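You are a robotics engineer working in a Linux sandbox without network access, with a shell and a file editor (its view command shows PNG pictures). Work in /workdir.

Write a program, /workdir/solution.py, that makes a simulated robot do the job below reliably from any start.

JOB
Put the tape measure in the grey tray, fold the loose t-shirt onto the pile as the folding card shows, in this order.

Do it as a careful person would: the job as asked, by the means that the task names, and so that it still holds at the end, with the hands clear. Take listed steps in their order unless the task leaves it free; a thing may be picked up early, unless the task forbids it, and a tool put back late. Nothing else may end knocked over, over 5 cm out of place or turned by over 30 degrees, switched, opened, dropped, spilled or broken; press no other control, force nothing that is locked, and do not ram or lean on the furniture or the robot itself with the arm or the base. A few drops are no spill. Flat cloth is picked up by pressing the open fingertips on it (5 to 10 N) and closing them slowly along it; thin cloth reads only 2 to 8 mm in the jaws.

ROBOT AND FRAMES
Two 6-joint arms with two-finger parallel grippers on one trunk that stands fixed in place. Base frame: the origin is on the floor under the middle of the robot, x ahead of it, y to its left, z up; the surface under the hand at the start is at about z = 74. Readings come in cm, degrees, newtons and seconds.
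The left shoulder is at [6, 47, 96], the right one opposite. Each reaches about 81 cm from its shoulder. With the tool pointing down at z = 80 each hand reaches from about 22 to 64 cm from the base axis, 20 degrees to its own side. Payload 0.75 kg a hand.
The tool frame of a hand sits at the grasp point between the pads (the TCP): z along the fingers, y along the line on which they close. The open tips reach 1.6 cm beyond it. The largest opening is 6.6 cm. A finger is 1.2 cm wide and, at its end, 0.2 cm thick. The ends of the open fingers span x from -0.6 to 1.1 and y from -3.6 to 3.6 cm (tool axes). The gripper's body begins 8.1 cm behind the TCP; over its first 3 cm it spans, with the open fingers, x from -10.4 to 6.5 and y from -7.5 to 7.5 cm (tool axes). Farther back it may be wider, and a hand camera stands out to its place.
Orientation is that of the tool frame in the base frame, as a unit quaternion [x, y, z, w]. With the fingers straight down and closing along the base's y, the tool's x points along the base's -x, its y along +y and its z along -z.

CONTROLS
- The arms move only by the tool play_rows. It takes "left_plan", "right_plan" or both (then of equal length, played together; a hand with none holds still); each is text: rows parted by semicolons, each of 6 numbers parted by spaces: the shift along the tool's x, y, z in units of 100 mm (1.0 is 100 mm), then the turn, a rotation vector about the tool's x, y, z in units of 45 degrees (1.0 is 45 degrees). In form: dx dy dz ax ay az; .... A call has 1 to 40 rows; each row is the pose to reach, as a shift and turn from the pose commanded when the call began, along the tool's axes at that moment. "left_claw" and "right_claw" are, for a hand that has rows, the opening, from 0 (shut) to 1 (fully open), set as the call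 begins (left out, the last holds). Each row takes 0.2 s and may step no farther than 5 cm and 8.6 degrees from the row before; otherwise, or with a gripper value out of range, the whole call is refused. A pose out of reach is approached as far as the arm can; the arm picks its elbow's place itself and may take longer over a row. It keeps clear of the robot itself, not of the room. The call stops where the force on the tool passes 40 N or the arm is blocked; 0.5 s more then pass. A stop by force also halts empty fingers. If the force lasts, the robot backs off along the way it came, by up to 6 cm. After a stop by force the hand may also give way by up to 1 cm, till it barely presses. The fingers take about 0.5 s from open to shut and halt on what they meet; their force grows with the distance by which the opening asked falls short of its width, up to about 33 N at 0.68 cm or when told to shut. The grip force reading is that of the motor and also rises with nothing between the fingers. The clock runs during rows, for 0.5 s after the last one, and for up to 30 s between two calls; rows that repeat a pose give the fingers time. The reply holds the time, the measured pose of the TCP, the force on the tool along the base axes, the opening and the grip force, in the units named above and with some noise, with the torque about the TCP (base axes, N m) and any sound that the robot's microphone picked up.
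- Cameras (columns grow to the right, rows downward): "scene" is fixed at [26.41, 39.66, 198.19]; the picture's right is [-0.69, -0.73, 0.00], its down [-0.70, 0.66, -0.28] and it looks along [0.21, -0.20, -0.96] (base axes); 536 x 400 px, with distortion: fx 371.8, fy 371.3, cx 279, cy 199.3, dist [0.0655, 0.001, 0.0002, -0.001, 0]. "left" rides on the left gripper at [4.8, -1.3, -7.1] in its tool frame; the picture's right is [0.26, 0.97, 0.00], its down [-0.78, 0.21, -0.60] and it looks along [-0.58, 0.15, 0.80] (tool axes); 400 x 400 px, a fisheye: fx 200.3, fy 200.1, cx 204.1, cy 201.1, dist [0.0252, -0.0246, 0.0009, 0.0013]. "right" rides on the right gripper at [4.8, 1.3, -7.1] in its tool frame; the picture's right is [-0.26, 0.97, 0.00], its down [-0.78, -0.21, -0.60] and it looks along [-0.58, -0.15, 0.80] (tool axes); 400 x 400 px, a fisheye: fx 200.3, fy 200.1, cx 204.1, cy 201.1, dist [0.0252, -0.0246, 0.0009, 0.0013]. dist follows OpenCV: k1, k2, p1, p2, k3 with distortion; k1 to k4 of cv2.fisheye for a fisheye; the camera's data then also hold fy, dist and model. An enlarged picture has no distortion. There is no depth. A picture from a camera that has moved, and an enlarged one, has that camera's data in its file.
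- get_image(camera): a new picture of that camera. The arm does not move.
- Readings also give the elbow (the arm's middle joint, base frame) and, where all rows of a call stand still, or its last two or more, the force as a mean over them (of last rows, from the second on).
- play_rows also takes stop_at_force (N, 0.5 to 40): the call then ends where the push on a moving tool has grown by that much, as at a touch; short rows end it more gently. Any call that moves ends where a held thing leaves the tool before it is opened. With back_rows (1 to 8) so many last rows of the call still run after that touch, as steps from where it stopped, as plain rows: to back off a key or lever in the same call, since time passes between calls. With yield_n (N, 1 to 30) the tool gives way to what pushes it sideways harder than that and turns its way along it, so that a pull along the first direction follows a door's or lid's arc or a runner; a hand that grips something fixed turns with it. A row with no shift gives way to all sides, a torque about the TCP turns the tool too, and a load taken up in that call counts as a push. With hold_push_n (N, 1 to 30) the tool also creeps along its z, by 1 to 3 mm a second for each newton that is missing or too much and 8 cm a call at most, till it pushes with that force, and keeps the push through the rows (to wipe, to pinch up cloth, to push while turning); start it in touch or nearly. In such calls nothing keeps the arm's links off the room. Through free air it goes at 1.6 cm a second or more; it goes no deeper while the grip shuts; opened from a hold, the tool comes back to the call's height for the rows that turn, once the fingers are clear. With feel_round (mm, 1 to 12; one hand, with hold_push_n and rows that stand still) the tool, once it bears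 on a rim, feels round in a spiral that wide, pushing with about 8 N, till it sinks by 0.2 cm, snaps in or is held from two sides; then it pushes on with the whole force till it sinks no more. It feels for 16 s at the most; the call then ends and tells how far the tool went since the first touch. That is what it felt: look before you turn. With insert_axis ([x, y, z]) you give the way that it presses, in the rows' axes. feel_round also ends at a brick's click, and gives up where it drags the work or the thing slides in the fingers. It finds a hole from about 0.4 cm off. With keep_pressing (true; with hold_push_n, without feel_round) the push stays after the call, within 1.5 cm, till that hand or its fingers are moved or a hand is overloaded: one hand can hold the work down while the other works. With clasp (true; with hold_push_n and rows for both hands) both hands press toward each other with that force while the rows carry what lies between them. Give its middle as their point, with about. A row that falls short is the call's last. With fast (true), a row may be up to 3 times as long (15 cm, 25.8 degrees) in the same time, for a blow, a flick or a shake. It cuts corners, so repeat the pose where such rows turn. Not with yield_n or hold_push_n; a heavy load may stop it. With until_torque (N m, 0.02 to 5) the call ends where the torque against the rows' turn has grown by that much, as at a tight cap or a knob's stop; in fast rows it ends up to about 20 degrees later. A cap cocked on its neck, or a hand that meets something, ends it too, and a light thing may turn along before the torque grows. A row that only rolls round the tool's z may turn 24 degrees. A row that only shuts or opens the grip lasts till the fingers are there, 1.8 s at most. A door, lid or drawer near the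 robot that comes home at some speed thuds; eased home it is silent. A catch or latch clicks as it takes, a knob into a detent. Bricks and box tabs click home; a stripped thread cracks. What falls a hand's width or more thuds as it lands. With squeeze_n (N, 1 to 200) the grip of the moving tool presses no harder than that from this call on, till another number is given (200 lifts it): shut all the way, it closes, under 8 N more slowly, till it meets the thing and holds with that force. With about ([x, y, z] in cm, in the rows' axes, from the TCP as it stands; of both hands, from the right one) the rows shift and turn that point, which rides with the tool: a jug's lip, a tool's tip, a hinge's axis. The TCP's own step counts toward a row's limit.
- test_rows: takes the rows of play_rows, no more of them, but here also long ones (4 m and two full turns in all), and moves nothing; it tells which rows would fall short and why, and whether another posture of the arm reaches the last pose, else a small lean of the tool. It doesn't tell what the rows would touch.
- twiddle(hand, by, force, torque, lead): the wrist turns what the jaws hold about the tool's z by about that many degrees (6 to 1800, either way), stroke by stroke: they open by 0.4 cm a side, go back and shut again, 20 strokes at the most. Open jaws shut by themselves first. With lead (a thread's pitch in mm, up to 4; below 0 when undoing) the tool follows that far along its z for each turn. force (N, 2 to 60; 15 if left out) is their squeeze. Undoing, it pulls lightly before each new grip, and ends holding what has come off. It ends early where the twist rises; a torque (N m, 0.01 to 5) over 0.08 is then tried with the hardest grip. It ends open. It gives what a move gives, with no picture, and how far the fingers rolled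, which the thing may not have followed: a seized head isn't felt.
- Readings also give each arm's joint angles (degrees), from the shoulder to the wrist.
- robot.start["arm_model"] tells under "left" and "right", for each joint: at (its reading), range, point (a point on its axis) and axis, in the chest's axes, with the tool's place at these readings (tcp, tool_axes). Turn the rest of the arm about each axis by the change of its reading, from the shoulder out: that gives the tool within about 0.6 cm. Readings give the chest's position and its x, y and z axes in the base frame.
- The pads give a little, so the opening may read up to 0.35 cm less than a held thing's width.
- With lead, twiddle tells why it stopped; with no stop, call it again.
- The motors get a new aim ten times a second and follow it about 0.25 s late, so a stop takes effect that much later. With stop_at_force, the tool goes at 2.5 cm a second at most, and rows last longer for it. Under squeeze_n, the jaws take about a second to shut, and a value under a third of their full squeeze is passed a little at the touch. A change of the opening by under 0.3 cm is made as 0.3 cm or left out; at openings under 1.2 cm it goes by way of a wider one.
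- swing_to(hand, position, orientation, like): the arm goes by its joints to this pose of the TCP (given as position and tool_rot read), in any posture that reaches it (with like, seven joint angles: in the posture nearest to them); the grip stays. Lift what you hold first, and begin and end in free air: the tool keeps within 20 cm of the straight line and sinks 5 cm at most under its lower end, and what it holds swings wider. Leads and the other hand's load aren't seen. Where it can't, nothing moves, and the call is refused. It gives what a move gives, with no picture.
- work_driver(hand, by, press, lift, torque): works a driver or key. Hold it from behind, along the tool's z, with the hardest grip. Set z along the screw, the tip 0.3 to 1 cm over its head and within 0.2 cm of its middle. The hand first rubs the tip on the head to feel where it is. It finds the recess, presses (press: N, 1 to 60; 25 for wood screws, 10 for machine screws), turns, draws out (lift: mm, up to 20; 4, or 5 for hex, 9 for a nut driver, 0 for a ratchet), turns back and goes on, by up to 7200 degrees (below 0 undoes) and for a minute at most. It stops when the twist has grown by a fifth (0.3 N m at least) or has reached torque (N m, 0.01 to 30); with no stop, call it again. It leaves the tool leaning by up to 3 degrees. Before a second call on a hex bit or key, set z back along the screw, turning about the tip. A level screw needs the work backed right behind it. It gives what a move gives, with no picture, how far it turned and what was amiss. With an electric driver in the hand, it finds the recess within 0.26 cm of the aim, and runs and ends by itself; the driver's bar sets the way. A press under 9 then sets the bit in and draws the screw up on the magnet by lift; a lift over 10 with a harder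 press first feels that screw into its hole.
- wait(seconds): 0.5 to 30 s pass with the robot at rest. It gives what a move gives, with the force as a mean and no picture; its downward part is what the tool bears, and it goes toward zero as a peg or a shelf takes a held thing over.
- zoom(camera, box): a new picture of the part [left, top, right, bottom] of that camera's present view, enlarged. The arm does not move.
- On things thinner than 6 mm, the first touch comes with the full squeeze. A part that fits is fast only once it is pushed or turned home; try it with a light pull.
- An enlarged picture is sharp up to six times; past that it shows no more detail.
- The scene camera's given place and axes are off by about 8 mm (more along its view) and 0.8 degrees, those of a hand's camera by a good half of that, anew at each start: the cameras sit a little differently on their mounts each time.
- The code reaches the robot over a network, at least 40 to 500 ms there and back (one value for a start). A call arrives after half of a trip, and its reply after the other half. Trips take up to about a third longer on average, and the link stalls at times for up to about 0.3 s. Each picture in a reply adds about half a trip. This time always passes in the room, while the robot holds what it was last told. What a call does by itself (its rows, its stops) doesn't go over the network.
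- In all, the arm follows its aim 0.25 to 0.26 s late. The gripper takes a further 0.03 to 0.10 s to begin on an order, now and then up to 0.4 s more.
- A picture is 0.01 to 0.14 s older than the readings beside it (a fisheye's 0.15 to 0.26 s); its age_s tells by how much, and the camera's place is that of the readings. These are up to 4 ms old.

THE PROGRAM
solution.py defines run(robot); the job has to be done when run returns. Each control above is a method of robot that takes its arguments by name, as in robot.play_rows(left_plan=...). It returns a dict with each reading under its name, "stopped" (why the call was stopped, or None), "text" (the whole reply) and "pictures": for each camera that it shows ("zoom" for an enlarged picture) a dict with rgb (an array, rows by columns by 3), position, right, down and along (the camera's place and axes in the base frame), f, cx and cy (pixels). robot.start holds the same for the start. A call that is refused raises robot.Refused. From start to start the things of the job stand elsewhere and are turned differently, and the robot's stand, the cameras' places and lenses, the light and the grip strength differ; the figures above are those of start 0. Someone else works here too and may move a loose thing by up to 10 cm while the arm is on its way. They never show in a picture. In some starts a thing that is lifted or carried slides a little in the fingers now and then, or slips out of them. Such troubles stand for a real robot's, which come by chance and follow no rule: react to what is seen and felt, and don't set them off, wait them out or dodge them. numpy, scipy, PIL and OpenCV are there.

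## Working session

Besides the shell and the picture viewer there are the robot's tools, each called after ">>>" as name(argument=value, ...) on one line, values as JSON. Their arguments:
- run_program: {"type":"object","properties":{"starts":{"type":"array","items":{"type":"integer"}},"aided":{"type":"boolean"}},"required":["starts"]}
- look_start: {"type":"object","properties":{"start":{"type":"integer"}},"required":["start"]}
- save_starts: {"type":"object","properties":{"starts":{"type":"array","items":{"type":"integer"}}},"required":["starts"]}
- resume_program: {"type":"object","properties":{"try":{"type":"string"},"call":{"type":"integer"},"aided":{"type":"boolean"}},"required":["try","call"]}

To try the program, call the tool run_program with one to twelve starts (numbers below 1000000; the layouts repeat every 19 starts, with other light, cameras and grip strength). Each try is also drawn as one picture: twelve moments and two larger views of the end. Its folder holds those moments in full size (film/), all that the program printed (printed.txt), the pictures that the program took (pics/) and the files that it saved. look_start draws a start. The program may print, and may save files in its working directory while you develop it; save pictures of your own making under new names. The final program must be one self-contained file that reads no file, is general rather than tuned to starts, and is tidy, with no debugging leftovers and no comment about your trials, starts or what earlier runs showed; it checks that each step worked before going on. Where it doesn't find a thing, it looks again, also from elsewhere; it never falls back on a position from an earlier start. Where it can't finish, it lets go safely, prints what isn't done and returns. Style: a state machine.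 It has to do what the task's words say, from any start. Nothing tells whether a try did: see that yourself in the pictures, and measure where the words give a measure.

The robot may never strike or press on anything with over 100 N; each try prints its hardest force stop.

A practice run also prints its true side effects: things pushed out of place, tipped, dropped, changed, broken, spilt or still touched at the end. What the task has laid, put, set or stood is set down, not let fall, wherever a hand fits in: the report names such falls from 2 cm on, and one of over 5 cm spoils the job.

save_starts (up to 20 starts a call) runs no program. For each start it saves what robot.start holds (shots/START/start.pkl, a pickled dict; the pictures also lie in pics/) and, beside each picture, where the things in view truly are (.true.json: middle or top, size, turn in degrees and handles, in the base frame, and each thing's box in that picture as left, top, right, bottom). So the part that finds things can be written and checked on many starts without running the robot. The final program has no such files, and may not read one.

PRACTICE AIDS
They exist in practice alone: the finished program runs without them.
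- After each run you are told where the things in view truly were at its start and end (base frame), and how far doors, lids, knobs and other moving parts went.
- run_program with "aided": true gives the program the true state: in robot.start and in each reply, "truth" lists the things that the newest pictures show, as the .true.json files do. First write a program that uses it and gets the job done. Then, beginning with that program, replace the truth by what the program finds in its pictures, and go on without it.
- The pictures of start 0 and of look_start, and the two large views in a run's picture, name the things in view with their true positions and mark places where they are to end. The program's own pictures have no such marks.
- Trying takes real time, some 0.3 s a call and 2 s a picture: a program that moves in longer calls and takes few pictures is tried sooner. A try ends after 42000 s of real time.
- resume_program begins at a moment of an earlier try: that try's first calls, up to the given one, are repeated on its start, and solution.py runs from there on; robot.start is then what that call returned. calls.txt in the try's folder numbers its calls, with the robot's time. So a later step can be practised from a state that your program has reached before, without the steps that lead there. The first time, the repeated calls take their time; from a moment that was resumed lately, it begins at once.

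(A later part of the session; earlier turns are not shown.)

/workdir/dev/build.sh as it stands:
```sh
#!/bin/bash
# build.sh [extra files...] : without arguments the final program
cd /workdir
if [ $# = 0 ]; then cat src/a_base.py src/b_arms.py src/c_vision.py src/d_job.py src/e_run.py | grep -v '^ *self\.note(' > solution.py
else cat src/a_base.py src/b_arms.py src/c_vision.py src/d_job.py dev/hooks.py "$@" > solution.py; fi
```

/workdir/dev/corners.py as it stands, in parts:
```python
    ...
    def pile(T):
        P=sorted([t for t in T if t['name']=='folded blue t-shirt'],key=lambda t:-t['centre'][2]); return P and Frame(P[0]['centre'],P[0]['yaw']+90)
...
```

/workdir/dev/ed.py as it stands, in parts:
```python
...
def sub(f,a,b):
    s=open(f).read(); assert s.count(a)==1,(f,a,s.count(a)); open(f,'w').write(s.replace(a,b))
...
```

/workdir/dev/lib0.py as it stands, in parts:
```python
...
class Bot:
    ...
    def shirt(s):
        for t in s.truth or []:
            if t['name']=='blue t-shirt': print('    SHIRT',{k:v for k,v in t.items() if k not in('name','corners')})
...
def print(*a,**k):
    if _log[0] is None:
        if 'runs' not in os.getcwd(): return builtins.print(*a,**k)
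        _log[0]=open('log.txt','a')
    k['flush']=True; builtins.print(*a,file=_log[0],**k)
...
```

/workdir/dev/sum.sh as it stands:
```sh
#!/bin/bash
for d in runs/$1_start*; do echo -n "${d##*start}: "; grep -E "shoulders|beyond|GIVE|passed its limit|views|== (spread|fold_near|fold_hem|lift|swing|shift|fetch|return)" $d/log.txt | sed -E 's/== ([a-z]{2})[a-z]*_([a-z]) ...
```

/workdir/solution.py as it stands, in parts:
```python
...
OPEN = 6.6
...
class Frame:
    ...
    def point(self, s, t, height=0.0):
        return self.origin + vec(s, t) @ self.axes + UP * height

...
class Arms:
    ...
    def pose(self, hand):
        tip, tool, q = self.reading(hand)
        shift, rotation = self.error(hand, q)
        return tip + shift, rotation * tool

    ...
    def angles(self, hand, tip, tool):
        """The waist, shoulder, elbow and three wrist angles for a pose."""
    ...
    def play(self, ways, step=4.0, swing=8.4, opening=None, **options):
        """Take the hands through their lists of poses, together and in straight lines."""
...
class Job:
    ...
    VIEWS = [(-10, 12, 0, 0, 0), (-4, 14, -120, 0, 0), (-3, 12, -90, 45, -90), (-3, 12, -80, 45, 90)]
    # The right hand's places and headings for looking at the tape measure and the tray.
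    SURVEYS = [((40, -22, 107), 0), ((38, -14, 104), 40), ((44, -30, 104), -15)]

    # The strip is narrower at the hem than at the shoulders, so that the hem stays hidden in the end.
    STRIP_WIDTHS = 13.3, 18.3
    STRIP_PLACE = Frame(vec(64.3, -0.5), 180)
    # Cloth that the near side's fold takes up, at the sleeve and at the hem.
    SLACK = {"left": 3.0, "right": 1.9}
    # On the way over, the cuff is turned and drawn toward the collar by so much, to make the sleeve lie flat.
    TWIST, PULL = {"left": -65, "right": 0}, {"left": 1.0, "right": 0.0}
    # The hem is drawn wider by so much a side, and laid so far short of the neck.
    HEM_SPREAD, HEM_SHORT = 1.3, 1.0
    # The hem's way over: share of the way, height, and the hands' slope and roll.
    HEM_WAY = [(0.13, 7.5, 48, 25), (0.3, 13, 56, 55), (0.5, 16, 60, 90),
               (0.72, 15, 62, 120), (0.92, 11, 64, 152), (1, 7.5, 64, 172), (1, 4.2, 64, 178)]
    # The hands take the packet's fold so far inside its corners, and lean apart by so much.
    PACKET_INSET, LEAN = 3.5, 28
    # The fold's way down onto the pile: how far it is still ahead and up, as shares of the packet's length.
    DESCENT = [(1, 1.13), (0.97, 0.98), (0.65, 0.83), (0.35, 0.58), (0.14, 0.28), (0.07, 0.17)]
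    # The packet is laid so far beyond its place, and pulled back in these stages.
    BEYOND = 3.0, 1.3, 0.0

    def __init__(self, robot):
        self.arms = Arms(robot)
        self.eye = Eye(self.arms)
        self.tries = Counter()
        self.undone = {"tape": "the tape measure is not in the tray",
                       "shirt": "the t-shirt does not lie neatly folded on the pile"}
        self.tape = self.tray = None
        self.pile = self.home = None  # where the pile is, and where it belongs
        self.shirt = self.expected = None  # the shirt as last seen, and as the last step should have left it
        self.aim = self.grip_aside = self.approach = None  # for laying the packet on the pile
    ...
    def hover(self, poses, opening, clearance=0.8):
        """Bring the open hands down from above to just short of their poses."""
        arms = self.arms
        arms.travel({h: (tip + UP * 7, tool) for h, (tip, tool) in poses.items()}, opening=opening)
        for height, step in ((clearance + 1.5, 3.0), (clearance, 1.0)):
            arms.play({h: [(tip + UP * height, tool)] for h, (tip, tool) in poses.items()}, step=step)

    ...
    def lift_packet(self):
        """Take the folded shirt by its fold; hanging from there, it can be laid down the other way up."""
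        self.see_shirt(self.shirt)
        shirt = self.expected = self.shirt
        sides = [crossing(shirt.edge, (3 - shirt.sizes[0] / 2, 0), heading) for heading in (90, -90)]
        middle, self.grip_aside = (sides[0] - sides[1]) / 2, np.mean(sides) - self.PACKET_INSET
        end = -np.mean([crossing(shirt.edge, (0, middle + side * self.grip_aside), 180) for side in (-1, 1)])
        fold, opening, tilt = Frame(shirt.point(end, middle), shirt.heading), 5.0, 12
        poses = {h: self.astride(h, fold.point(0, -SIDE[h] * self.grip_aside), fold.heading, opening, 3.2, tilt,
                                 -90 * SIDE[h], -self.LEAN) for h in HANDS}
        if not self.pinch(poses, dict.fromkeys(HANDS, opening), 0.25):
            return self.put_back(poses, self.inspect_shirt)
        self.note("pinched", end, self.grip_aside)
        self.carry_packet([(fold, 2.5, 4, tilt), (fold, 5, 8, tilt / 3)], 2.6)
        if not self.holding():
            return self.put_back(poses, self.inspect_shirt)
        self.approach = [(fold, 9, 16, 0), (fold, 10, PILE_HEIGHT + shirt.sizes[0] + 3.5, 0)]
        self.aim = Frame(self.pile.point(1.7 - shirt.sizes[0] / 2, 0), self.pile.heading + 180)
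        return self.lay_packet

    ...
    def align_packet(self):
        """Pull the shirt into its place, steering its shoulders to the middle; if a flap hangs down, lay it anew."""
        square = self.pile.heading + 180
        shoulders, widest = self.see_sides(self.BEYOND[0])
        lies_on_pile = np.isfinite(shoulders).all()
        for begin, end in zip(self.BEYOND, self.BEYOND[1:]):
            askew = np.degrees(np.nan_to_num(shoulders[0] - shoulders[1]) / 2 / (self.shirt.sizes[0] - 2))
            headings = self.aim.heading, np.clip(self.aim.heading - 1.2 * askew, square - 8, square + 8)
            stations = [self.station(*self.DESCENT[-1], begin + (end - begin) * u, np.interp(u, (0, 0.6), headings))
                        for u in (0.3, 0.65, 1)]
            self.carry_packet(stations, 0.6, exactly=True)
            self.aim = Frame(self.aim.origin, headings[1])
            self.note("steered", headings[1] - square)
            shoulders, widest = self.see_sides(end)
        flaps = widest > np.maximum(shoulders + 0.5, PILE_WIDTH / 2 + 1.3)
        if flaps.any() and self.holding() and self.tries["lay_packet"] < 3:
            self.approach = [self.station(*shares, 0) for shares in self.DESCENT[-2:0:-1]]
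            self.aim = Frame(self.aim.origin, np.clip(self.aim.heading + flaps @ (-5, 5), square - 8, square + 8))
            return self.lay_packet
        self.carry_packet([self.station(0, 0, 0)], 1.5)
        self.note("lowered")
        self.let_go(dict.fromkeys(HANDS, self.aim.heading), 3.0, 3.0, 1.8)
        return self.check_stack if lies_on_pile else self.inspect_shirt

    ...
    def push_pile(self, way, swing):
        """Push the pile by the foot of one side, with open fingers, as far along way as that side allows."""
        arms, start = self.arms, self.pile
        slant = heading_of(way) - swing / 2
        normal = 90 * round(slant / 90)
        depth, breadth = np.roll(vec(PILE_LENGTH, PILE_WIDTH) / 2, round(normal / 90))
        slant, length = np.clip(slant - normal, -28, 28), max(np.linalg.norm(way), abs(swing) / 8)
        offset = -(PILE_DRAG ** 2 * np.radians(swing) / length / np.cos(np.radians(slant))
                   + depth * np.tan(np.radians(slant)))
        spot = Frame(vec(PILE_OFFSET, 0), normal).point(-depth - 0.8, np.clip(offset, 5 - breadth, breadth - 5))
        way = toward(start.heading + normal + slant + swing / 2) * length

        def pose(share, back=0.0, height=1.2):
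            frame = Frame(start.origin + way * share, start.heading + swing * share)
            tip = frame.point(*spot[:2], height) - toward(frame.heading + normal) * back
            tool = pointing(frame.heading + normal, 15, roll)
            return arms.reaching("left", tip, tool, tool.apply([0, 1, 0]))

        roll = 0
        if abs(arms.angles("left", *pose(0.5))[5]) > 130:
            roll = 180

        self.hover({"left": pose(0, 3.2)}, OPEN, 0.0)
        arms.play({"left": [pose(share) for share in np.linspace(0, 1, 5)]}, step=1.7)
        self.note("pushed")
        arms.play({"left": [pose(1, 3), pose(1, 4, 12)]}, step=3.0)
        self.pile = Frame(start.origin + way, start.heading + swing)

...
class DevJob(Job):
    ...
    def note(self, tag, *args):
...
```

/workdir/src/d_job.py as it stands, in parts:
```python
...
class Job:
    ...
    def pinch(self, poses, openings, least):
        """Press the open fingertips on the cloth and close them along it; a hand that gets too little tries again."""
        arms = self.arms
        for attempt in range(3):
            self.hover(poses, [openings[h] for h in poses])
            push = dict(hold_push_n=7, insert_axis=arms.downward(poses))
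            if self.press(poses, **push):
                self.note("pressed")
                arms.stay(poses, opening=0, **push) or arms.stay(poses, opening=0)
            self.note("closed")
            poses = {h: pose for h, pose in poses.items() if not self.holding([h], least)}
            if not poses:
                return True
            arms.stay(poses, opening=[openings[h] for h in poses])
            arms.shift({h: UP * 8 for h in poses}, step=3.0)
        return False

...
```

```bash
cd /workdir && ls runs | tail -15; dev/sum.sh 025 | head -60; cat dev/necks.py
```

```text
024_start76
024_start77
024_start78
025_start79
025_start80
025_start81
025_start82
025_start83
025_start84
025_start85
025_start86
025_start87
025_start88
025_start89
025_start90
79: spf fon STOP#66r sws foh shp fep fep lip sh [9.3 7.8 9.6 8.5] sh [9.3 8.5 9.5 8.9] sh [9. 9.2 9.8 9.2] beyond [1.6 0.9] rep rep 
80: spf fon sws foh shp fep fep lip sh [6.9 9.3 9. 9.3] sh [8. 9. 9.4 9.3] sh [8.6 8.7 9.7 9.4] beyond [ 1.6 -0.2] rep rep 
81: spf fon sws foh shp fep fep lip sh [8.8 7.3 9.4 8.5] sh [9.2 7.9 9.3 8.9] sh [8.9 8.4 9.5 9.1] beyond [ 1.4 -0.2] rep rep 
82: spf STOP#44r fon sws foh shp fep fep lip sh [9.5 9.2 9.5 9.2] sh [9.7 9.3 9.7 9.3] sh [9.5 9.5 9.6 9.5] beyond [1.8 0.9] rep rep rep 
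83: spf fon sws foh shp fep fep lip sh [8.5 8. 9.1 8.6] sh [9.2 8.6 9.5 9. ] sh [9.3 9. 9.7 9.2] beyond [ 1.6 -0.3] rep rep rep 
84: spf fon sws foh shp fep fep lip sh [7.2 9.3 8.4 9.4] sh [8.5 9.1 8.8 9.4] sh [8.9 8.8 9.1 9.7] beyond [1.5 0.1] rep rep 
85: spf fon sws foh shp fep fep lip sh [7.8 8.6 9. 8.6] sh [8.5 8.4 9.5 9.1] sh [8.4 8.6 9.8 9.4] beyond [ 1.5 -0.6] rep rep 
86: spf fon sws foh shp fep fep lip sh [9.3 8.8 9.3 9.4] sh [9.7 9.6 9.7 9.6] sh [9.9 9.8 9.9 9.8] beyond [1.7 0.5] rep rep rep 
87: spf fon STOP#56r sws foh shp fep fep lip sh [8.9 7.7 8.9 8.8] sh [8.4 8.5 8.8 9.2] sh [8.6 8.6 9.3 9.5] beyond [ 1.4 -0.2] rep rep 
88: spf fon sws foh STOP#75l foh shp fep fep lip sh [8.6 8.1 9.6 8.8] sh [9.6 8.6 9.6 9.2] sh [9.2 9.2 9.4 9.4] beyond [1.6 0.1] rep rep rep 
89: spf fon sws foh shp fep fep lip sh [10. 7.3 10.2 8.4] sh [9.3 8.4 9.7 8.9] sh [9.5 9.1 9.9 9.1] beyond [1.5 0.3] rep rep 
90: spf fon sws foh shp fep fep lip sh [8.8 8.5 9.1 8.5] sh [9.3 8.4 9.5 8.9] sh [8.8 8.9 9.8 9.1] beyond [ 1.5 -0.1] rep rep rep 
"""neck's place aside (robot's left +) in the strip, the packet, the grip's frame and at each lay"""
import pickle,glob,numpy as np,sys,re
exec(''.join(open(f'/workdir/src/{f}.py').read() for f in ('a_base','b_arms','c_vision')))
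def T(d,n): return [t for t in d['truth'] or [] if t['name']==n]
num=lambda s: np.array(s.replace(',',' ').split(),float)
for run in sys.argv[1:]:
 for D in sorted(glob.glob(f'/workdir/runs/{run}_start*')):
  log=open(D+'/log.txt').read(); out=[D[-2:]]
  seen=re.findall(r'seen \[(.*?)\] (\S+) \[(.*?)\].*?neck=\[(.*?)\]',log)
  if 'lay_packet' not in log: continue
  strips=[s for s in seen if len(s[2].split())==3]
  for s,n in((seen[0],'one'),(strips[-1],'strip'),(seen[-1],'packet')):
    F=Frame(num(s[0]),float(s[1])); out.append('%s %4.1f'%(n,-F.local(num(s[3]))[1]))
  S=pickle.load(open(sorted(glob.glob(D+'/s*_lay_packet.pkl'))[0],'rb'))['job']; fold=Frame(*S['approach'][0][0]['F'])
  o,h,_,sz,_,edge=S['shirt']['C']; P=Frame(o,h); E=fold.local(P.polygon(edge))
  sh=[E[(E[:,0]>a)&(E[:,0]<b),1] for a,b in((15,19),(9,13))]
  out.append('| fold: neck %4.1f sh %4.1f w %4.1f mid %4.1f'%(-fold.local(num(seen[-1][3]))[1],-(sh[0].max()+sh[0].min())/2,np.ptp(sh[0]),-(sh[1].max()+sh[1].min())/2))
  shs=re.findall(r'shoulders \[(.*?)\]',log)
  for f,s in zip(sorted(glob.glob(D+'/h*_lay_packet_right.pkl')),shs):
    d=pickle.load(open(f,'rb')); t=T(d,'blue t-shirt')[0]; p=T(d,'folded blue t-shirt')
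    if not p: continue
    F=Frame(p[0]['centre'],p[0]['yaw']+90); s=num(s); e=Frame(*d['pile']); off=F.local(e.point(8,0))[1]
    out.append('| neck %4.1f aside %4.1f (pile %4.1f) w %4.1f'%(F.local(t['neck'])[1],(s[0]-s[1])/2,off,s[0]+s[1]))
  print(*out)
```

```bash
cd /workdir && grep -h "true pile" runs/025_start*/log.txt | awk 'NR%3==0'; for s in 79 80 82; do echo "--- $s"; grep -E "seen|true pile|steered|shoulders|pile \[" runs/025_start$s/log.txt | cut -c1-330; done; cat dev/final.py; K=12 python3 dev/final.py 025
```

```text
  true pile [ 1.1 -0.2] 0.0 neck [11.5 -2.3] hem [ 4.  -6.1]
  true pile [1.2 0.3] -0.0 neck [12.2 -1.6] hem [ 4.  -3.9]
  true pile [ 0.3 -0.1] 0.2 neck [11.4 -0.9] hem [ 4.  -5.4]
  true pile [0.6 0.5] 0.3 neck [9.9 0.8] hem [ 4.8 -6.1]
  true pile [ 0.9 -0.1] 0.8 neck [11.6 -0.4] hem [ 5.7 -5.7]
  true pile [ 1.  -0.3] -0.4 neck [11.6 -0.2] hem [ 6.8 -4.1]
  true pile [1.3 0.2] -0.1 neck [11.2 -1.4] hem [ 4.1 -5.6]
  true pile [1.2 0.3] -0.1 neck [11.9 -1.1] hem [ 7.6 -4.4]
  true pile [ 1.2 -0.4] 0.1 neck [11.3 -1.4] hem [ 3.7 -5. ]
  true pile [ 1.6 -0.5] 0.1 neck [11.8 -1.5] hem [ 3.9 -6.6]
  true pile [1. 0.] -0.1 neck [12.2 -1.4] hem [ 6.2 -7. ]
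  true pile [ 1.4 -0.3] 0.0 neck [12.5 -2. ] hem [ 4.7 -5.2]
--- 79
  shirt [26.5  8.5] 6.1 pile [43. 52.] centre=[43.4,49.6,77.1] yaw=-95.0 centre=[43.2,49.5,75.0] yaw=-98.0 lane None
  shirt [25.9  6.9] 6.5 pile [42.1 50.2] centre=[43.4,49.6,77.1] yaw=-95.0 centre=[43.2,49.5,75.0] yaw=-98.0 lane 6.6
  seen [ 60.1 -15.4  74. ] 95.3 [6.  9.3] | centre=[53.7,7.7,74.5] corners=[[43.1,-16.3,75.3],[65.5,-14.4,75.0],[62.6,28.4,74.5],[32.4,16.1,74.2]] top_z=76.1 lies_open=0.73 neck=[55.4,27.7,74.2]
  seen [ 56.7 -15.4  74. ] 94.0 [13.2 17.2 41.6] | centre=[55.0,7.2,74.8] corners=[[50.2,-16.4,75.3],[63.1,-15.0,74.9],[60.2,27.1,74.5],[47.9,27.5,74.2]] top_z=78.0 lies_open=0.44 neck=[53.0,26.5,74.2]
  seen [64.4 -0.9 74. ] 178.1 [13.1 17.  41.2] | centre=[41.4,-0.6,74.8] corners=[[64.1,-8.0,75.3],[64.6,5.0,74.9],[23.9,8.4,74.7],[20.6,-5.8,74.1]] top_z=77.9 lies_open=0.44 neck=[22.0,-0.8,74.2]
  seen [32.7  0.3 74. ] 180.2 [20.1 17.5] | centre=[32.7,-0.2,75.4] corners=[[20.7,-5.9,74.2],[41.4,-8.0,75.1],[43.0,7.0,75.1],[23.9,8.4,74.6]] top_z=78.7 lies_open=0.24 neck=[22.1,-0.8,74.2]
  seen [33.  -6.8 74. ] 179.5 [19.8 17.4] | centre=[32.9,-7.3,75.3] corners=[[20.8,-12.8,74.2],[41.6,-15.2,75.2],[43.3,-0.3,75.3],[24.3,1.5,74.6]] top_z=78.4 lies_open=0.25 neck=[22.3,-7.7,74.2]
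  pile [42.7 50.1 74. ] -4.7 | centre=[43.4,49.6,77.1] yaw=-95.0 centre=[43.2,49.5,75.0] yaw=-98.0 | 
  pile [41.3 17.3 74. ] -17.0 | centre=[42.2,16.8,77.1] yaw=-107.0 centre=[42.0,17.3,75.0] yaw=-110.0 | 
  seen [33.1 -6.8 74. ] 179.3 [19.7 17.4] | centre=[32.9,-7.3,75.3] corners=[[20.8,-12.8,74.2],[41.6,-15.2,75.2],[43.3,-0.3,75.3],[24.3,1.5,74.6]] top_z=78.4 lies_open=0.25 neck=[22.3,-7.7,74.2]
  shoulders [9.3 7.8 9.6 8.5]
  true pile [ 1.1 -0.2] 0.0 neck [13.1 -0.8] hem [ 5.2 -5.6]
  #130 steered -2.9 | l [37.6 23.4 83.4] F[ 6 -4 -4] w0.56 | r [34.4 14.2 83.4] F[ -4 -14   1] w0.56
  shoulders [9.3 8.5 9.5 8.9]
  true pile [ 1.1 -0.2] 0.0 neck [12.6 -1.6] hem [ 4.6 -5.6]
  #134 steered -4.5 | l [36.4 23.7 83.5] F[ 4 -3 -4] w0.56 | r [32.9 14.8 83.5] F[ -4 -14   2] w0.56
  shoulders [9.  9.2 9.8 9.2]
  true pile [ 1.1 -0.2] 0.0 neck [11.5 -2.3] hem [ 4.  -6.1]
  pile [41.2 16.7 74. ] -20.1 | centre=[42.2,16.8,77.1] yaw=-107.0 centre=[42.0,17.3,75.0] yaw=-110.0 | centre=[40.8,16.8,79.8] corners=[[48.2,5.2,78.8],[53.1,21.4,78.5],[34.5,26.6,81.2],[29.1,13.1,79.4]] top_z=82.5 lies_open=0.26 neck=[50.7,11.4,78.3]
  pile [44.  48.7 74. ] -8.0 | centre=[44.6,48.5,77.1] yaw=-94.0 centre=[44.5,47.8,75.0] yaw=-94.0 | centre=[43.3,48.1,79.8] corners=[[53.0,38.5,78.8],[54.2,55.5,78.5],[34.7,56.2,81.1],[32.7,41.8,79.4]] top_z=82.4 lies_open=0.26 neck=[54.1,45.3,78.3]
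--- 80
  shirt [26.9  6.3] 5.7 pile [39.5 49.2] centre=[40.0,49.2,77.1] yaw=-76.0 centre=[39.8,50.1,75.0] yaw=-79.0 lane None
  shirt [25.5  6.3] 6.1 pile [37.8 49. ] centre=[40.0,49.2,77.1] yaw=-76.0 centre=[39.8,50.1,75.0] yaw=-79.0 lane 8.4
  seen [ 57.8 -12.9  74. ] 94.5 [7.2 9.8] | centre=[52.6,10.5,74.5] corners=[[41.5,-13.4,74.2],[64.1,-11.8,74.2],[62.8,30.5,74.7],[30.8,20.3,74.3]] top_z=76.2 lies_open=0.75 neck=[54.8,30.4,74.2]
  seen [ 55.6 -13.7  74. ] 94.1 [14.7 16.6 41.8] | centre=[54.3,9.6,74.8] corners=[[49.5,-14.1,74.4],[62.5,-12.4,74.2],[60.8,28.7,75.1],[46.8,30.3,74.2]] top_z=78.7 lies_open=0.44 neck=[52.0,29.0,74.2]
  seen [64.1 -0.3 74. ] 178.8 [14.3 16.3 41.1] | centre=[41.8,0.3,74.7] corners=[[64.1,-7.1,74.5],[64.2,6.3,75.2],[23.8,8.7,75.0],[20.9,-5.3,74.2]] top_z=78.6 lies_open=0.43 neck=[22.7,-0.2,74.2]
  seen [32.7  0.6 74. ] 177.7 [20.8 17.4] | centre=[33.2,0.4,75.4] corners=[[43.2,-7.1,75.5],[42.8,7.1,76.9],[23.3,9.5,77.2],[20.9,-5.3,74.2]] top_z=78.2 lies_open=0.24 neck=[22.7,-0.2,74.2]
  seen [33.  -6.3 74. ] 180.0 [20.9 17.1] | centre=[33.6,-6.4,75.3] corners=[[21.5,-12.5,74.2],[43.8,-13.3,75.8],[42.3,1.4,75.2],[23.4,2.5,77.0]] top_z=78.0 lies_open=0.24 neck=[23.1,-7.3,74.2]
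  pile [39.5 49.  74. ] 14.2 | centre=[40.0,49.2,77.1] yaw=-76.0 centre=[39.8,50.1,75.0] yaw=-79.0 | 
  pile [41.4 17.8 74. ] -18.0 | centre=[42.6,17.7,77.1] yaw=-108.0 centre=[42.5,18.2,75.0] yaw=-110.0 | 
  seen [33.  -6.3 74. ] 180.2 [20.8 17.1] | centre=[33.6,-6.4,75.3] corners=[[21.5,-12.5,74.2],[43.8,-13.3,75.8],[42.3,1.4,75.2],[23.4,2.5,77.0]] top_z=78.0 lies_open=0.24 neck=[23.1,-7.3,74.2]
  shoulders [6.9 9.3 9.  9.3]
  true pile [1.2 0.3] -0.0 neck [13.4 -3.5] hem [ 2.  -4.7]
  #119 steered 4.4 | l [36.9 24.4 83.9] F[ 4 -2 -2] w0.41 | r [34.4 15.  83.4] F[ 5 14 -3] w0.59
  shoulders [8.  9.  9.4 9.3]
  true pile [1.2 0.3] -0.0 neck [12.8 -2.3] hem [ 3.3 -4.2]
  #123 steered 6.2 | l [35.4 24.9 83.7] F[ 4 -2 -5] w0.41 | r [33.6 15.4 83.7] F[ 4 12 -4] w0.59
  shoulders [8.6 8.7 9.7 9.4]
  true pile [1.2 0.3] -0.0 neck [12.2 -1.6] hem [ 4.  -3.9]
  pile [41.3 17.5 74. ] -19.4 | centre=[42.6,17.7,77.1] yaw=-108.0 centre=[42.5,18.2,75.0] yaw=-110.0 | centre=[41.1,17.6,79.8] corners=[[51.1,7.1,78.4],[53.6,22.1,78.4],[33.4,27.3,79.9],[29.7,14.0,80.0]] top_z=82.1 lies_open=0.25 neck=[51.2,12.4,78.3]
  pile [40.1 47.6 74. ] 16.7 | centre=[40.3,48.4,77.1] yaw=-73.0 centre=[40.2,48.7,75.0] yaw=-74.0 | centre=[39.1,47.4,79.7] corners=[[31.5,38.1,80.9],[53.2,44.2,78.4],[47.0,58.1,78.4],[27.3,51.3,80.0]] top_z=82.0 lies_open=0.25 neck=[50.4,48.7,78.3]
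--- 82
  shirt [27.7  6.9] 5.2 pile [49.7 48.6] centre=[49.1,49.7,77.1] yaw=-69.0 centre=[48.9,50.0,75.0] yaw=-71.0 lane None
  shirt [25.8  6.3] 5.1 pile [48.1 48.6] centre=[49.1,49.7,77.1] yaw=-69.0 centre=[48.9,50.0,75.0] yaw=-71.0 lane 6.6
  seen [ 59.9 -14.6  74. ] 95.7 [5.9 9. ] | centre=[53.5,8.9,74.5] corners=[[43.6,-15.2,74.2],[65.6,-13.1,75.1],[62.8,29.7,74.1],[32.0,17.5,74.3]] top_z=76.3 lies_open=0.72 neck=[55.6,28.9,74.2]
  seen [ 56.2 -15.   74. ] 94.5 [12.9 18.  42. ] | centre=[54.6,8.6,74.7] corners=[[50.4,-14.6,74.5],[63.1,-13.6,74.9],[61.1,28.0,74.1],[43.6,24.8,75.3]] top_z=77.2 lies_open=0.44 neck=[53.9,27.5,74.2]
  seen [63.9 -1.5 74. ] 176.0 [12.7 18.  41.4] | centre=[41.7,0.5,74.7] corners=[[63.5,-7.2,74.6],[65.2,5.5,74.9],[22.9,9.0,74.1],[24.5,-8.7,75.0]] top_z=77.1 lies_open=0.45 neck=[22.8,1.8,74.2]
  seen [31.9  0.4 74. ] 175.8 [21.  18.3] | centre=[32.7,1.2,75.3] corners=[[42.1,-6.6,75.2],[43.0,8.4,74.8],[24.2,10.6,76.6],[21.4,-6.4,75.7]] top_z=78.6 lies_open=0.25 neck=[22.8,1.9,74.2]
  seen [33.3 -7.  74. ] 178.1 [21.  18.5] | centre=[34.3,-6.2,75.3] corners=[[23.4,-14.4,75.8],[44.1,-13.6,75.3],[44.2,1.5,74.9],[25.2,2.7,76.6]] top_z=78.5 lies_open=0.26 neck=[24.3,-6.1,74.2]
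  pile [48.9 48.7 74. ] 20.5 | centre=[49.1,49.7,77.1] yaw=-69.0 centre=[48.9,50.0,75.0] yaw=-71.0 | 
  pile [42.  18.1 74. ] -16.3 | centre=[42.7,18.5,77.1] yaw=-106.0 centre=[42.6,18.9,75.0] yaw=-108.0 | 
  seen [33.3 -7.  74. ] 178.3 [21.  18.5] | centre=[34.3,-6.2,75.3] corners=[[23.4,-14.4,75.8],[44.1,-13.6,75.3],[44.2,1.5,74.9],[25.2,2.7,76.6]] top_z=78.5 lies_open=0.26 neck=[24.3,-6.1,74.2]
  shoulders [9.5 9.2 9.5 9.2]
  true pile [0.6 0.5] 0.3 neck [12.5  1.1] hem [ 5.  -5.4]
  #127 steered -0.5 | l [37.4 25.  83.7] F[ 2 -2 -3] w0.61 | r [34.5 14.6 82.9] F[ 4 14 -1] w0.65
  shoulders [9.7 9.3 9.7 9.3]
  true pile [0.6 0.5] 0.3 neck [11.1  1. ] hem [ 5.1 -5.9]
  #131 steered -1.3 | l [36.6 25.3 83.8] F[ 1 -1 -1] w0.61 | r [33.4 14.9 83.6] F[-1 -3 -3] w0.65
  shoulders [9.5 9.5 9.6 9.5]
  true pile [0.6 0.5] 0.3 neck [9.9 0.8] hem [ 4.8 -6.1]
  pile [41.6 18.4 74. ] -21.6 | centre=[42.7,18.5,77.1] yaw=-106.0 centre=[42.6,18.9,75.0] yaw=-108.0 | centre=[40.8,19.1,79.6] corners=[[46.4,7.1,79.9],[53.0,24.8,79.5],[33.7,28.7,80.2],[29.0,15.2,81.3]] top_z=82.1 lies_open=0.26 neck=[50.7,16.0,78.9]
  pile [46.6 46.9 74. ] 18.9 | centre=[47.2,48.1,77.1] yaw=-66.0 centre=[46.9,47.6,75.0] yaw=-67.0 | centre=[45.4,47.4,79.6] corners=[[38.8,36.7,81.1],[57.4,42.1,80.2],[51.1,59.6,79.6],[33.8,50.2,80.2]] top_z=82.2 lies_open=0.26 neck=[54.8,51.4,78.7]
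  pile [49.  48.3 74. ] 17.4 | centre=[49.6,49.4,77.1] yaw=-68.0 centre=[49.3,49.0,75.0] yaw=-69.0 | centre=[47.8,48.7,79.6] corners=[[40.8,38.2,81.1],[59.6,43.0,80.2],[53.8,60.7,79.6],[36.2,51.9,80.2]] top_z=82.2 lies_open=0.26 neck=[57.3,52.4,78.7]
"""final.py run [name] [starts] -> /tmp/m.png: overhead views of the stack in the true pile's frame, with its outline and 1.5 cm round it"""
import sys,glob,pickle,os
exec(''.join(open(f'/workdir/src/{f}.py').read() for f in('a_base','b_arms','c_vision')))
run=sys.argv[1]; name=sys.argv[2] if len(sys.argv)>2 else 'stacked'; k=int(os.environ.get('K',13)); cols=int(os.environ.get('C',4)); ims=[]
dirs=[d for r in run.split(',') for d in sorted(glob.glob(f'runs/{r}_*'),key=lambda d:int(d.split('start')[1].split('_')[0])) if len(sys.argv)<4 or d.split('start')[1].split('_')[0] in sys.argv[3:]]
for d in dirs:
    try: D=pickle.load(open(f'{d}/v99_{name}.pkl','rb'))
    except FileNotFoundError: continue
    T=D['truth'] or []; P=sorted([t for t in T if t['name']=='folded blue t-shirt'],key=lambda t:-t['centre'][2]); S=[t for t in T if t['name']=='blue t-shirt']
    if P: F=Frame(P[0]['centre'],P[0]['yaw']+90); src='true'
    else: F=Frame(*D['pile']); F=Frame(F.point(1.2,0),F.heading); src='seen'
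    s,t=np.meshgrid(np.arange(16,-16,-1/k),np.arange(16,-16,-1/k),indexing='ij')
    pts=F.origin+np.dstack([s,t])@F.axes+UP*5.3
    im=cv2.remap(D['pic']['rgb'],project(D['pic'],pts).astype(np.float32),None,cv2.INTER_CUBIC)[:,:,::-1].copy()
    for m,c in((0,(0,0,255)),(1.5,(0,200,255))):
        cv2.rectangle(im,(int((16-9.45-m)*k),int((16-11.45-m)*k)),(int((16+9.45+m)*k),int((16+11.45+m)*k)),c,1)
    txt=f"{d[5:8]} {d.split('start')[1][:6]} {src}"
    if S: txt+=f" top {S[0]['top_z']} neck {F.local(S[0]['neck']).round(1)}"
    cv2.putText(im,txt,(3,12),0,.42,(0,0,0)); ims.append(im)
while len(ims)%cols: ims.append(np.zeros_like(ims[0]))
cv2.imwrite('/tmp/m.png',np.vstack([np.hstack(ims[i:i+cols]) for i in range(0,len(ims),cols)]))
```

View /tmp/m.png

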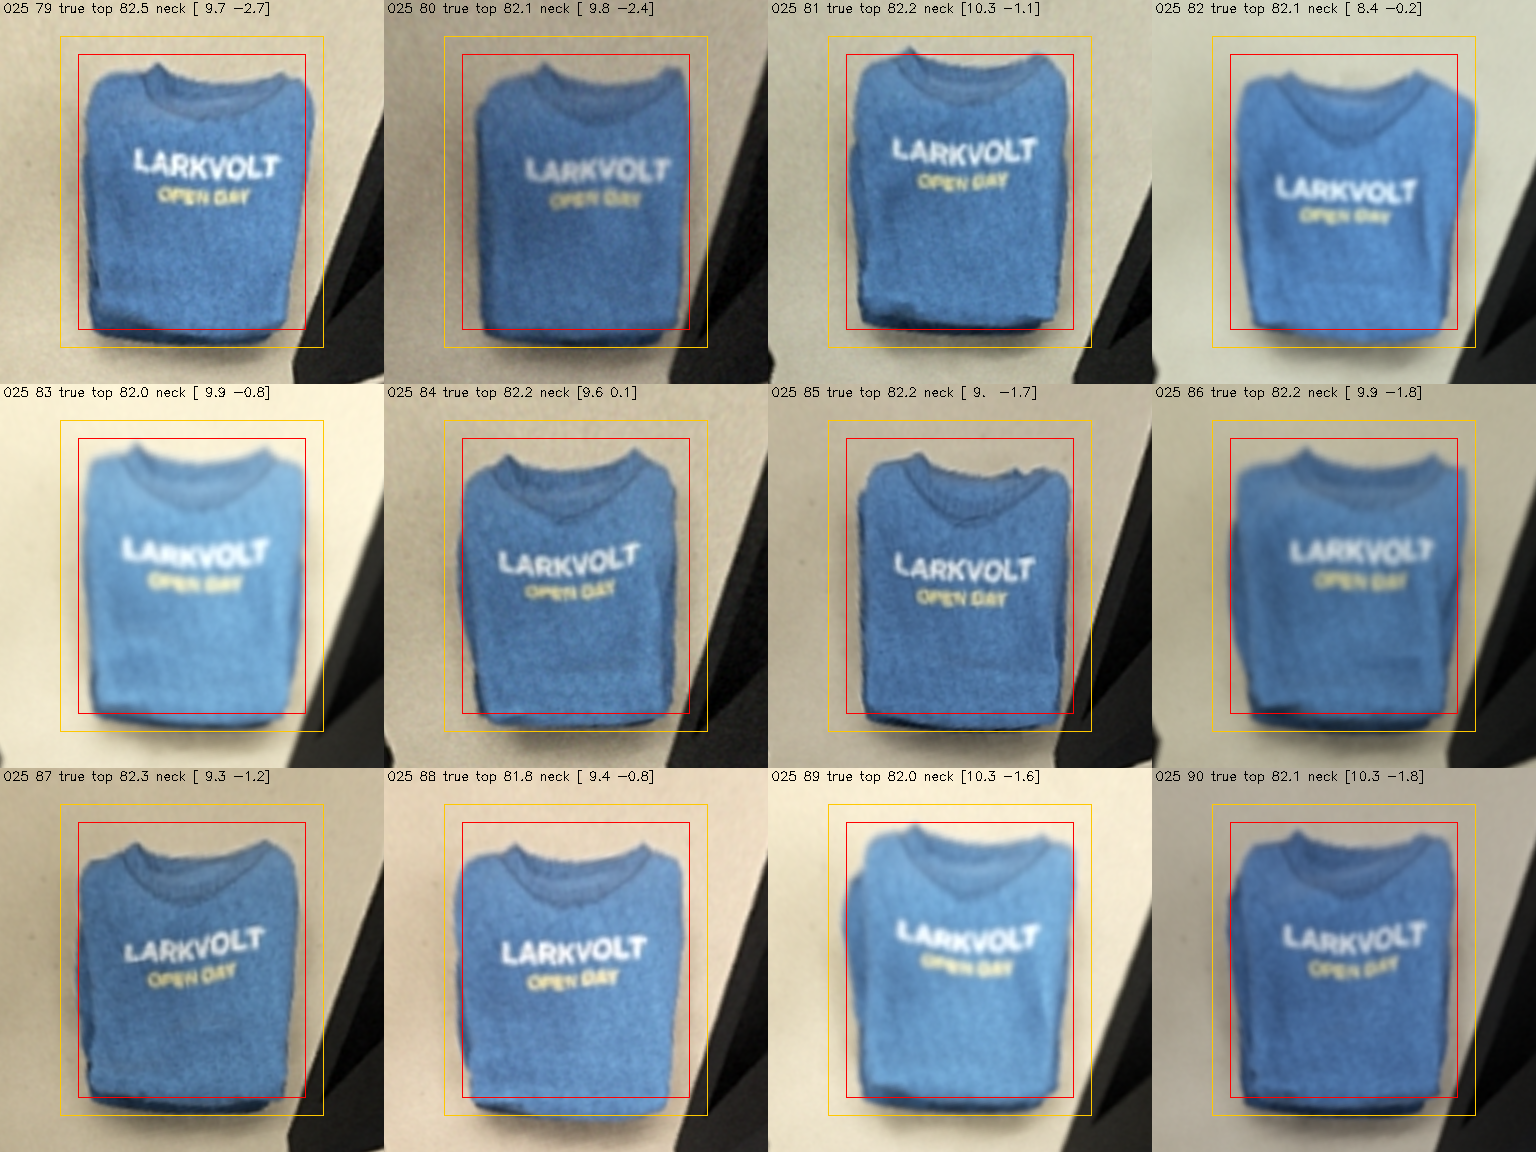

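```bash
cd /workdir && python3 dev/necks.py 025 024 023 2>&1 | cut -c1-110; for r in 023 024 025; do echo $r; for d in runs/${r}_start*; do grep -E "seen" $d/log.txt | sed -E 's/.*\] [-0-9.]+ \[([^]]*)\] \|.*/[\1]/' | head -2 | tr '\n' ' '; echo -n " ; "; done; echo; done
```

```text
79 one -0.7 strip -1.3 packet -1.0 | fold: neck -0.9 sh  0.1 w 18.5 mid  0.1
80 one  0.4 strip -0.8 packet -1.0 | fold: neck -1.2 sh  0.1 w 18.5 mid -0.2
81 one -0.6 strip -0.8 packet -0.9 | fold: neck -0.7 sh  0.3 w 18.3 mid  0.3
82 one  0.0 strip  0.4 packet  0.6 | fold: neck  0.5 sh -0.1 w 19.3 mid -0.3
83 one  0.0 strip -0.2 packet  0.1 | fold: neck -0.3 sh -0.2 w 17.8 mid -0.5
84 one -0.1 strip  0.4 packet  0.7 | fold: neck  0.4 sh -0.5 w 18.0 mid -0.3
85 one -0.0 strip -0.7 packet  0.2 | fold: neck -0.1 sh -0.3 w 18.8 mid -0.3
86 one  0.6 strip -0.2 packet  0.3 | fold: neck  0.1 sh -0.3 w 18.2 mid -0.3
87 one -0.9 strip -1.2 packet -0.9 | fold: neck -0.8 sh  0.1 w 18.1 mid  0.5
88 one  0.0 strip -0.7 packet -0.7 | fold: neck -0.6 sh -0.1 w 19.3 mid  0.1
89 one  0.4 strip -0.1 packet -0.1 | fold: neck  0.1 sh  0.1 w 19.5 mid  0.3
90 one  0.3 strip -1.1 packet -0.9 | fold: neck -1.2 sh -0.4 w 19.0 mid -0.1
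67 one -0.4 strip -0.7 packet -1.2 | fold: neck -0.8 sh -0.2 w 19.3 mid  0.6
68 one  0.6 strip  0.6 packet  0.8 | fold: neck  1.0 sh  0.2 w 18.5 mid  0.1
69 one -0.1 strip -1.4 packet -0.8 | fold: neck -0.8 sh -0.4 w 18.3 mid  0.2
70 one -0.1 strip -0.2 packet  0.3 | fold: neck  0.3 sh -0.1 w 18.0 mid -0.0
71 one -0.1 strip -0.5 packet  0.1 | fold: neck  0.4 sh  0.4 w 18.5 mid  0.5
72 one  0.7 strip -0.2 packet  1.8 | fold: neck  1.6 sh -0.5 w 17.5 mid  0.2
73 one  0.1 strip -0.8 packet -0.4 | fold: neck -0.2 sh  0.3 w 17.8 mid  0.3
74 one  0.5 strip  0.3 packet  0.8 | fold: neck  0.7 sh  0.1 w 18.5 mid  0.7
75 one -0.3 strip -0.8 packet -1.0 | fold: neck -1.1 sh -0.6 w 18.8 mid -0.1
76 one -1.0 strip  0.0 packet  0.1 | fold: neck  0.3 sh -0.2 w 19.0 mid  0.2
77 one -0.6 strip -0.7 packet -0.0 | fold: neck -0.2 sh -0.0 w 18.6 mid -0.2
78 one  0.6 strip -1.3 packet -1.8 | fold: neck -1.8 sh -0.1 w 19.6 mid  0.2
55 one -0.9 strip  0.4 packet  1.1 | fold: neck  0.9 sh -0.7 w 19.6 mid -0.1 | neck  2.9 aside  1.2 (pile  0.1
56 one -0.3 strip -0.0 packet  0.1 | fold: neck -0.1 sh -0.4 w 18.2 mid -0.2 | neck -1.6 aside -0.3 (pile  0.1
57 one -1.3 strip  0.1 packet  0.4 | fold: neck  0.4 sh -1.2 w 19.3 mid -0.4 | neck  1.5 aside  0.7 (pile -0.2
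58 one -0.6 strip  0.3 packet  0.6 | fold: neck  0.1 sh -0.9 w 19.0 mid -0.6 | neck -1.5 aside -1.2 (pile -0.3
59 one -0.8 strip -0.0 packet  0.6 | fold: neck  0.2 sh -0.4 w 19.8 mid -0.8 | neck  1.3 aside  0.8 (pile -0.3
60 one -0.5 strip -0.4 packet  0.3 | fold: neck  0.4 sh -0.3 w 18.8 mid  0.2 | neck  0.8 aside  1.0 (pile  0.2
61 one -0.5 strip  0.6 packet  1.2 | fold: neck  1.3 sh  0.1 w 18.8 mid  0.1 | neck -0.7 aside  1.0 (pile -0.4
62 one -0.6 strip  0.5 packet  0.6 | fold: neck  0.9 sh -0.8 w 20.8 mid  0.0 | neck  1.3 aside  0.4 (pile -0.2
63 one  0.5 strip  0.6 packet  0.9 | fold: neck  0.9 sh -0.2 w 18.8 mid -0.1 | neck  0.0 aside  0.4 (pile -0.4
64 one  0.8 strip -0.4 packet  0.5 | fold: neck  0.5 sh  0.4 w 18.5 mid  0.3 | neck  2.1 aside  2.0 (pile  0.4
65 one -0.6 strip -0.8 packet -0.9 | fold: neck -0.7 sh -0.8 w 19.8 mid -0.2 | neck  2.0 aside  1.5 (pile  0.6
66 one  0.3 strip -0.8 packet  0.7 | fold: neck  0.6 sh  0.1 w 19.0 mid -0.3 | neck  2.7 aside  1.8 (pile  0.2
023
[5.7 8.7] [13.3 18.4 41.5]  ; [ 6.4 10.1] [13.5 17.5 42.2]  ; [7.1 8.5] [12.9 16.8 41.6]  ; [6.8 8.8] [12.6 17.8 41.4]  ; [7.1 8.3] [13.1 17.3 42.1]  ; [6.7 8.8] [13.9 17.4 42. ]  ; [6.2 8.6] [14.  17.5 41.5]  ; [7.  8.6] [14.1 17.8 41.9]  ; [ 6.3 10.3] [13.2 19.  41.8]  ; [ 5.8 10.2] [13.1 18.  42. ]  ; [6.4 8.3] [13.8 17.8 42.2]  ; [6.7 9.3] [14.5 17.4 42. ]  ; 
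024
[6.6 8.8] [13.8 16.1 41.7]  ; [7. 9.] [13.3 18.  42.1]  ; [7.2 8.8] [13.3 17.3 41.7]  ; [5.9 9.1] [13.2 16.8 41.4]  ; [5.8 8.8] [12.9 17.7 40.8]  ; [6.6 9.4] [11.  18.  41.5]  ; [6.9 9. ] [14.1 16.3 41.6]  ; [ 6.5 10.4] [12.8 17.9 41.4]  ; [6.5 9. ] [13.7 16.3 42.1]  ; [6.7 8.6] [13.  17.4 41.3]  ; [7.  8.8] [13.3 15.4 42.7]  ; [5.5 9.5] [13.5 16.1 41.6]  ; 
025
[6.  9.3] [13.2 17.2 41.6]  ; [7.2 9.8] [14.7 16.6 41.8]  ; [6.2 9. ] [13.7 16.2 41.8]  ; [5.9 9. ] [12.9 18.  42. ]  ; [6.3 9.5] [13.  17.6 41. ]  ; [6.2 9. ] [12.  17.7 41.1]  ; [5.9 8.4] [13.8 16.  42.3]  ; [7.2 9.5] [12.7 17.6 41.9]  ; [7.3 9.4] [14.  17.3 41.4]  ; [6.  8.9] [13.7 18.1 41.6]  ; [6.2 9.4] [12.5 17.1 41.5]  ; [6.9 9.7] [14.  17.3 41.5]  ; 
```

```bash
cd /workdir && python3 - <<'EOF'
exec(open('dev/ed.py').read())
sub(D,'SLACK = {"left": 3.0, "right": 1.9}','SLACK = {"left": 3.15, "right": 1.9}')
sub(D,'''    BEYOND = 3.0, 1.3, 0.0
''','''    BEYOND = 3.0, 1.3, 0.0
    # Its shoulders are steered so far to the left of the pile's middle; they settle to the right when it is let go.
    SETTLING = 0.35
''')
sub(D,'''            askew = np.degrees(np.nan_to_num(shoulders[0] - shoulders[1]) / 2 / (self.shirt.sizes[0] - 2))
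''','''            aside = np.nan_to_num((shoulders[0] - shoulders[1]) / 2 - self.SETTLING)
            askew = np.degrees(aside / (self.shirt.sizes[0] - 2))
''')
sub(D,'self.pile.point(1.7 - shirt.sizes[0] / 2, 0)','self.pile.point(1.5 - shirt.sizes[0] / 2, 0)')
sub(D,'''        def pose(share, back=0.0, height=1.2):
''','''        def pose(share, roll, back=0.0, height=1.2):
''')
sub(D,'''        roll = 0
        if abs(arms.angles("left", *pose(0.5))[5]) > 130:
            roll = 180

        self.hover({"left": pose(0, 3.2)}, OPEN, 0.0)
        arms.play({"left": [pose(share) for share in np.linspace(0, 1, 5)]}, step=1.7)
        self.note("pushed")
        arms.play({"left": [pose(1, 3), pose(1, 4, 12)]}, step=3.0)
''','''        roll = 180 if abs(arms.angles("left", *pose(0.5, 0))[5]) > 130 else 0
        self.hover({"left": pose(0, roll, 3.2)}, OPEN, 0.0)
        arms.play({"left": [pose(share, roll) for share in np.linspace(0, 1, 5)]}, step=1.7)
        self.note("pushed")
        arms.play({"left": [pose(1, roll, 3), pose(1, roll, 4, 12)]}, step=3.0)
''')
EOF
printf '\n\ndef run(robot):\n    Job(robot).run()\n' > src/e_run.py
dev/build.sh; python3 -m py_compile solution.py && awk 'length>120{print FILENAME": "FNR": "length}' solution.py; wc -l solution.py
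python3 - <<'EOF'
import re,ast
src=open('/workdir/solution.py').read()
t=ast.parse(src)
names=set()
for n in ast.walk(t):
    if isinstance(n,(ast.FunctionDef,ast.ClassDef)): names.add(n.name)
    if isinstance(n,ast.Name) and isinstance(n.ctx,ast.Store): names.add(n.id)
    if isinstance(n,ast.Attribute) and isinstance(n.ctx,ast.Store): names.add(n.attr)
    if isinstance(n,ast.arg): names.add(n.arg)
print([k for k in names if len(re.findall(r'\b'+k+r'\b',src))<2])
EOF
grep -n "note\|truth\|open(" solution.py; cat dev/smoke.sh; tail -8 solution.py
```

```text
1255 solution.py
['attempt']
#!/bin/bash
# smoke.sh variant : dry run, then leave the variant built
cd /workdir; dev/build.sh $1 dev/smoke.py; python3 dev/fake.py ${2:-31} 2>&1 | tail -${3:-8}; grep -A14 Traceback /tmp/fake/runs_start${2:-31}/log.txt | tail -8; tail -2 /tmp/fake/runs_start${2:-31}/log.txt | cut -c1-200; dev/build.sh $1
                          step=1.0, stop_at_force=12)
        arms.stay(HANDS, opening=OPEN)
        arms.shift({h: UP * max(TABLE + 20 - arms.tip(h)[2], 0) for h in HANDS})
        return self.return_pile if "pile" in self.undone and not self.tries["return_pile"] else None


def run(robot):
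    Job(robot).run()
```

```bash
cd /workdir && sed -i 's/for attempt in range(3):/for _ in range(3):/' src/d_job.py && dev/smoke.sh dev/v_25.py 31 12; dev/build.sh; python3 -m py_compile solution.py; grep -n "if self.press(poses" -A3 solution.py; grep -c "" solution.py; cp -r src dev/src_026; cp solution.py dev/solution_026.py
```

```text
call 43 spread_face_down right {'roll2'}  end [ 62.3 -14.7  86.4] q [  21.   54.   48.   36.   59. -164.]
call 50 fold_near_side left {'singular'}  end [33.3 23.2 80.2] q [ -28.   16.  142. -116.   26.   60.]
call 53 fold_near_side right {'roll2'}  end [ 56.2 -17.6  86.3] q [ 18.  45.  66.  43.  64. 170.]
call 69 fold_hem left {'roll2'}  end [25.3  5.4 79. ] q [ -44.   40.  118. -102.   58.  170.]
call 70 fold_hem left {'roll2'}  end [25.3  5.4 79. ] q [ -44.   40.  118. -102.   57.  170.]
call 71 fold_hem left {'roll2'}  end [25.3  5.4 79. ] q [ -44.   40.  118. -102.   57.  170.]
call 72 fold_hem left {'roll2'}  end [26.8  9.6 88. ] q [-37.  23. 124. -89.  60. 156.]
call 128 align_packet left {'roll2'}  end [33.2 26.2 81.6] q [ -25.   10.  145. -107.   23.  171.]
call 129 align_packet left {'roll2'}  end [33.2 26.2 81.6] q [ -25.   10.  145. -107.   23.  171.]
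call 130 align_packet left {'roll2'}  end [30.1 26.7 90.5] q [-27. -14. 146. -55.  26. 114.]
    clock 213.9
Done.
== finish #145 t=210.1 real=2
end {} 213.9 2
781:            if self.press(poses, **push):
782-                arms.stay(poses, opening=0, **push) or arms.stay(poses, opening=0)
783-            poses = {h: pose for h, pose in poses.items() if not self.holding([h], least)}
784-            if not poses:
1255
```

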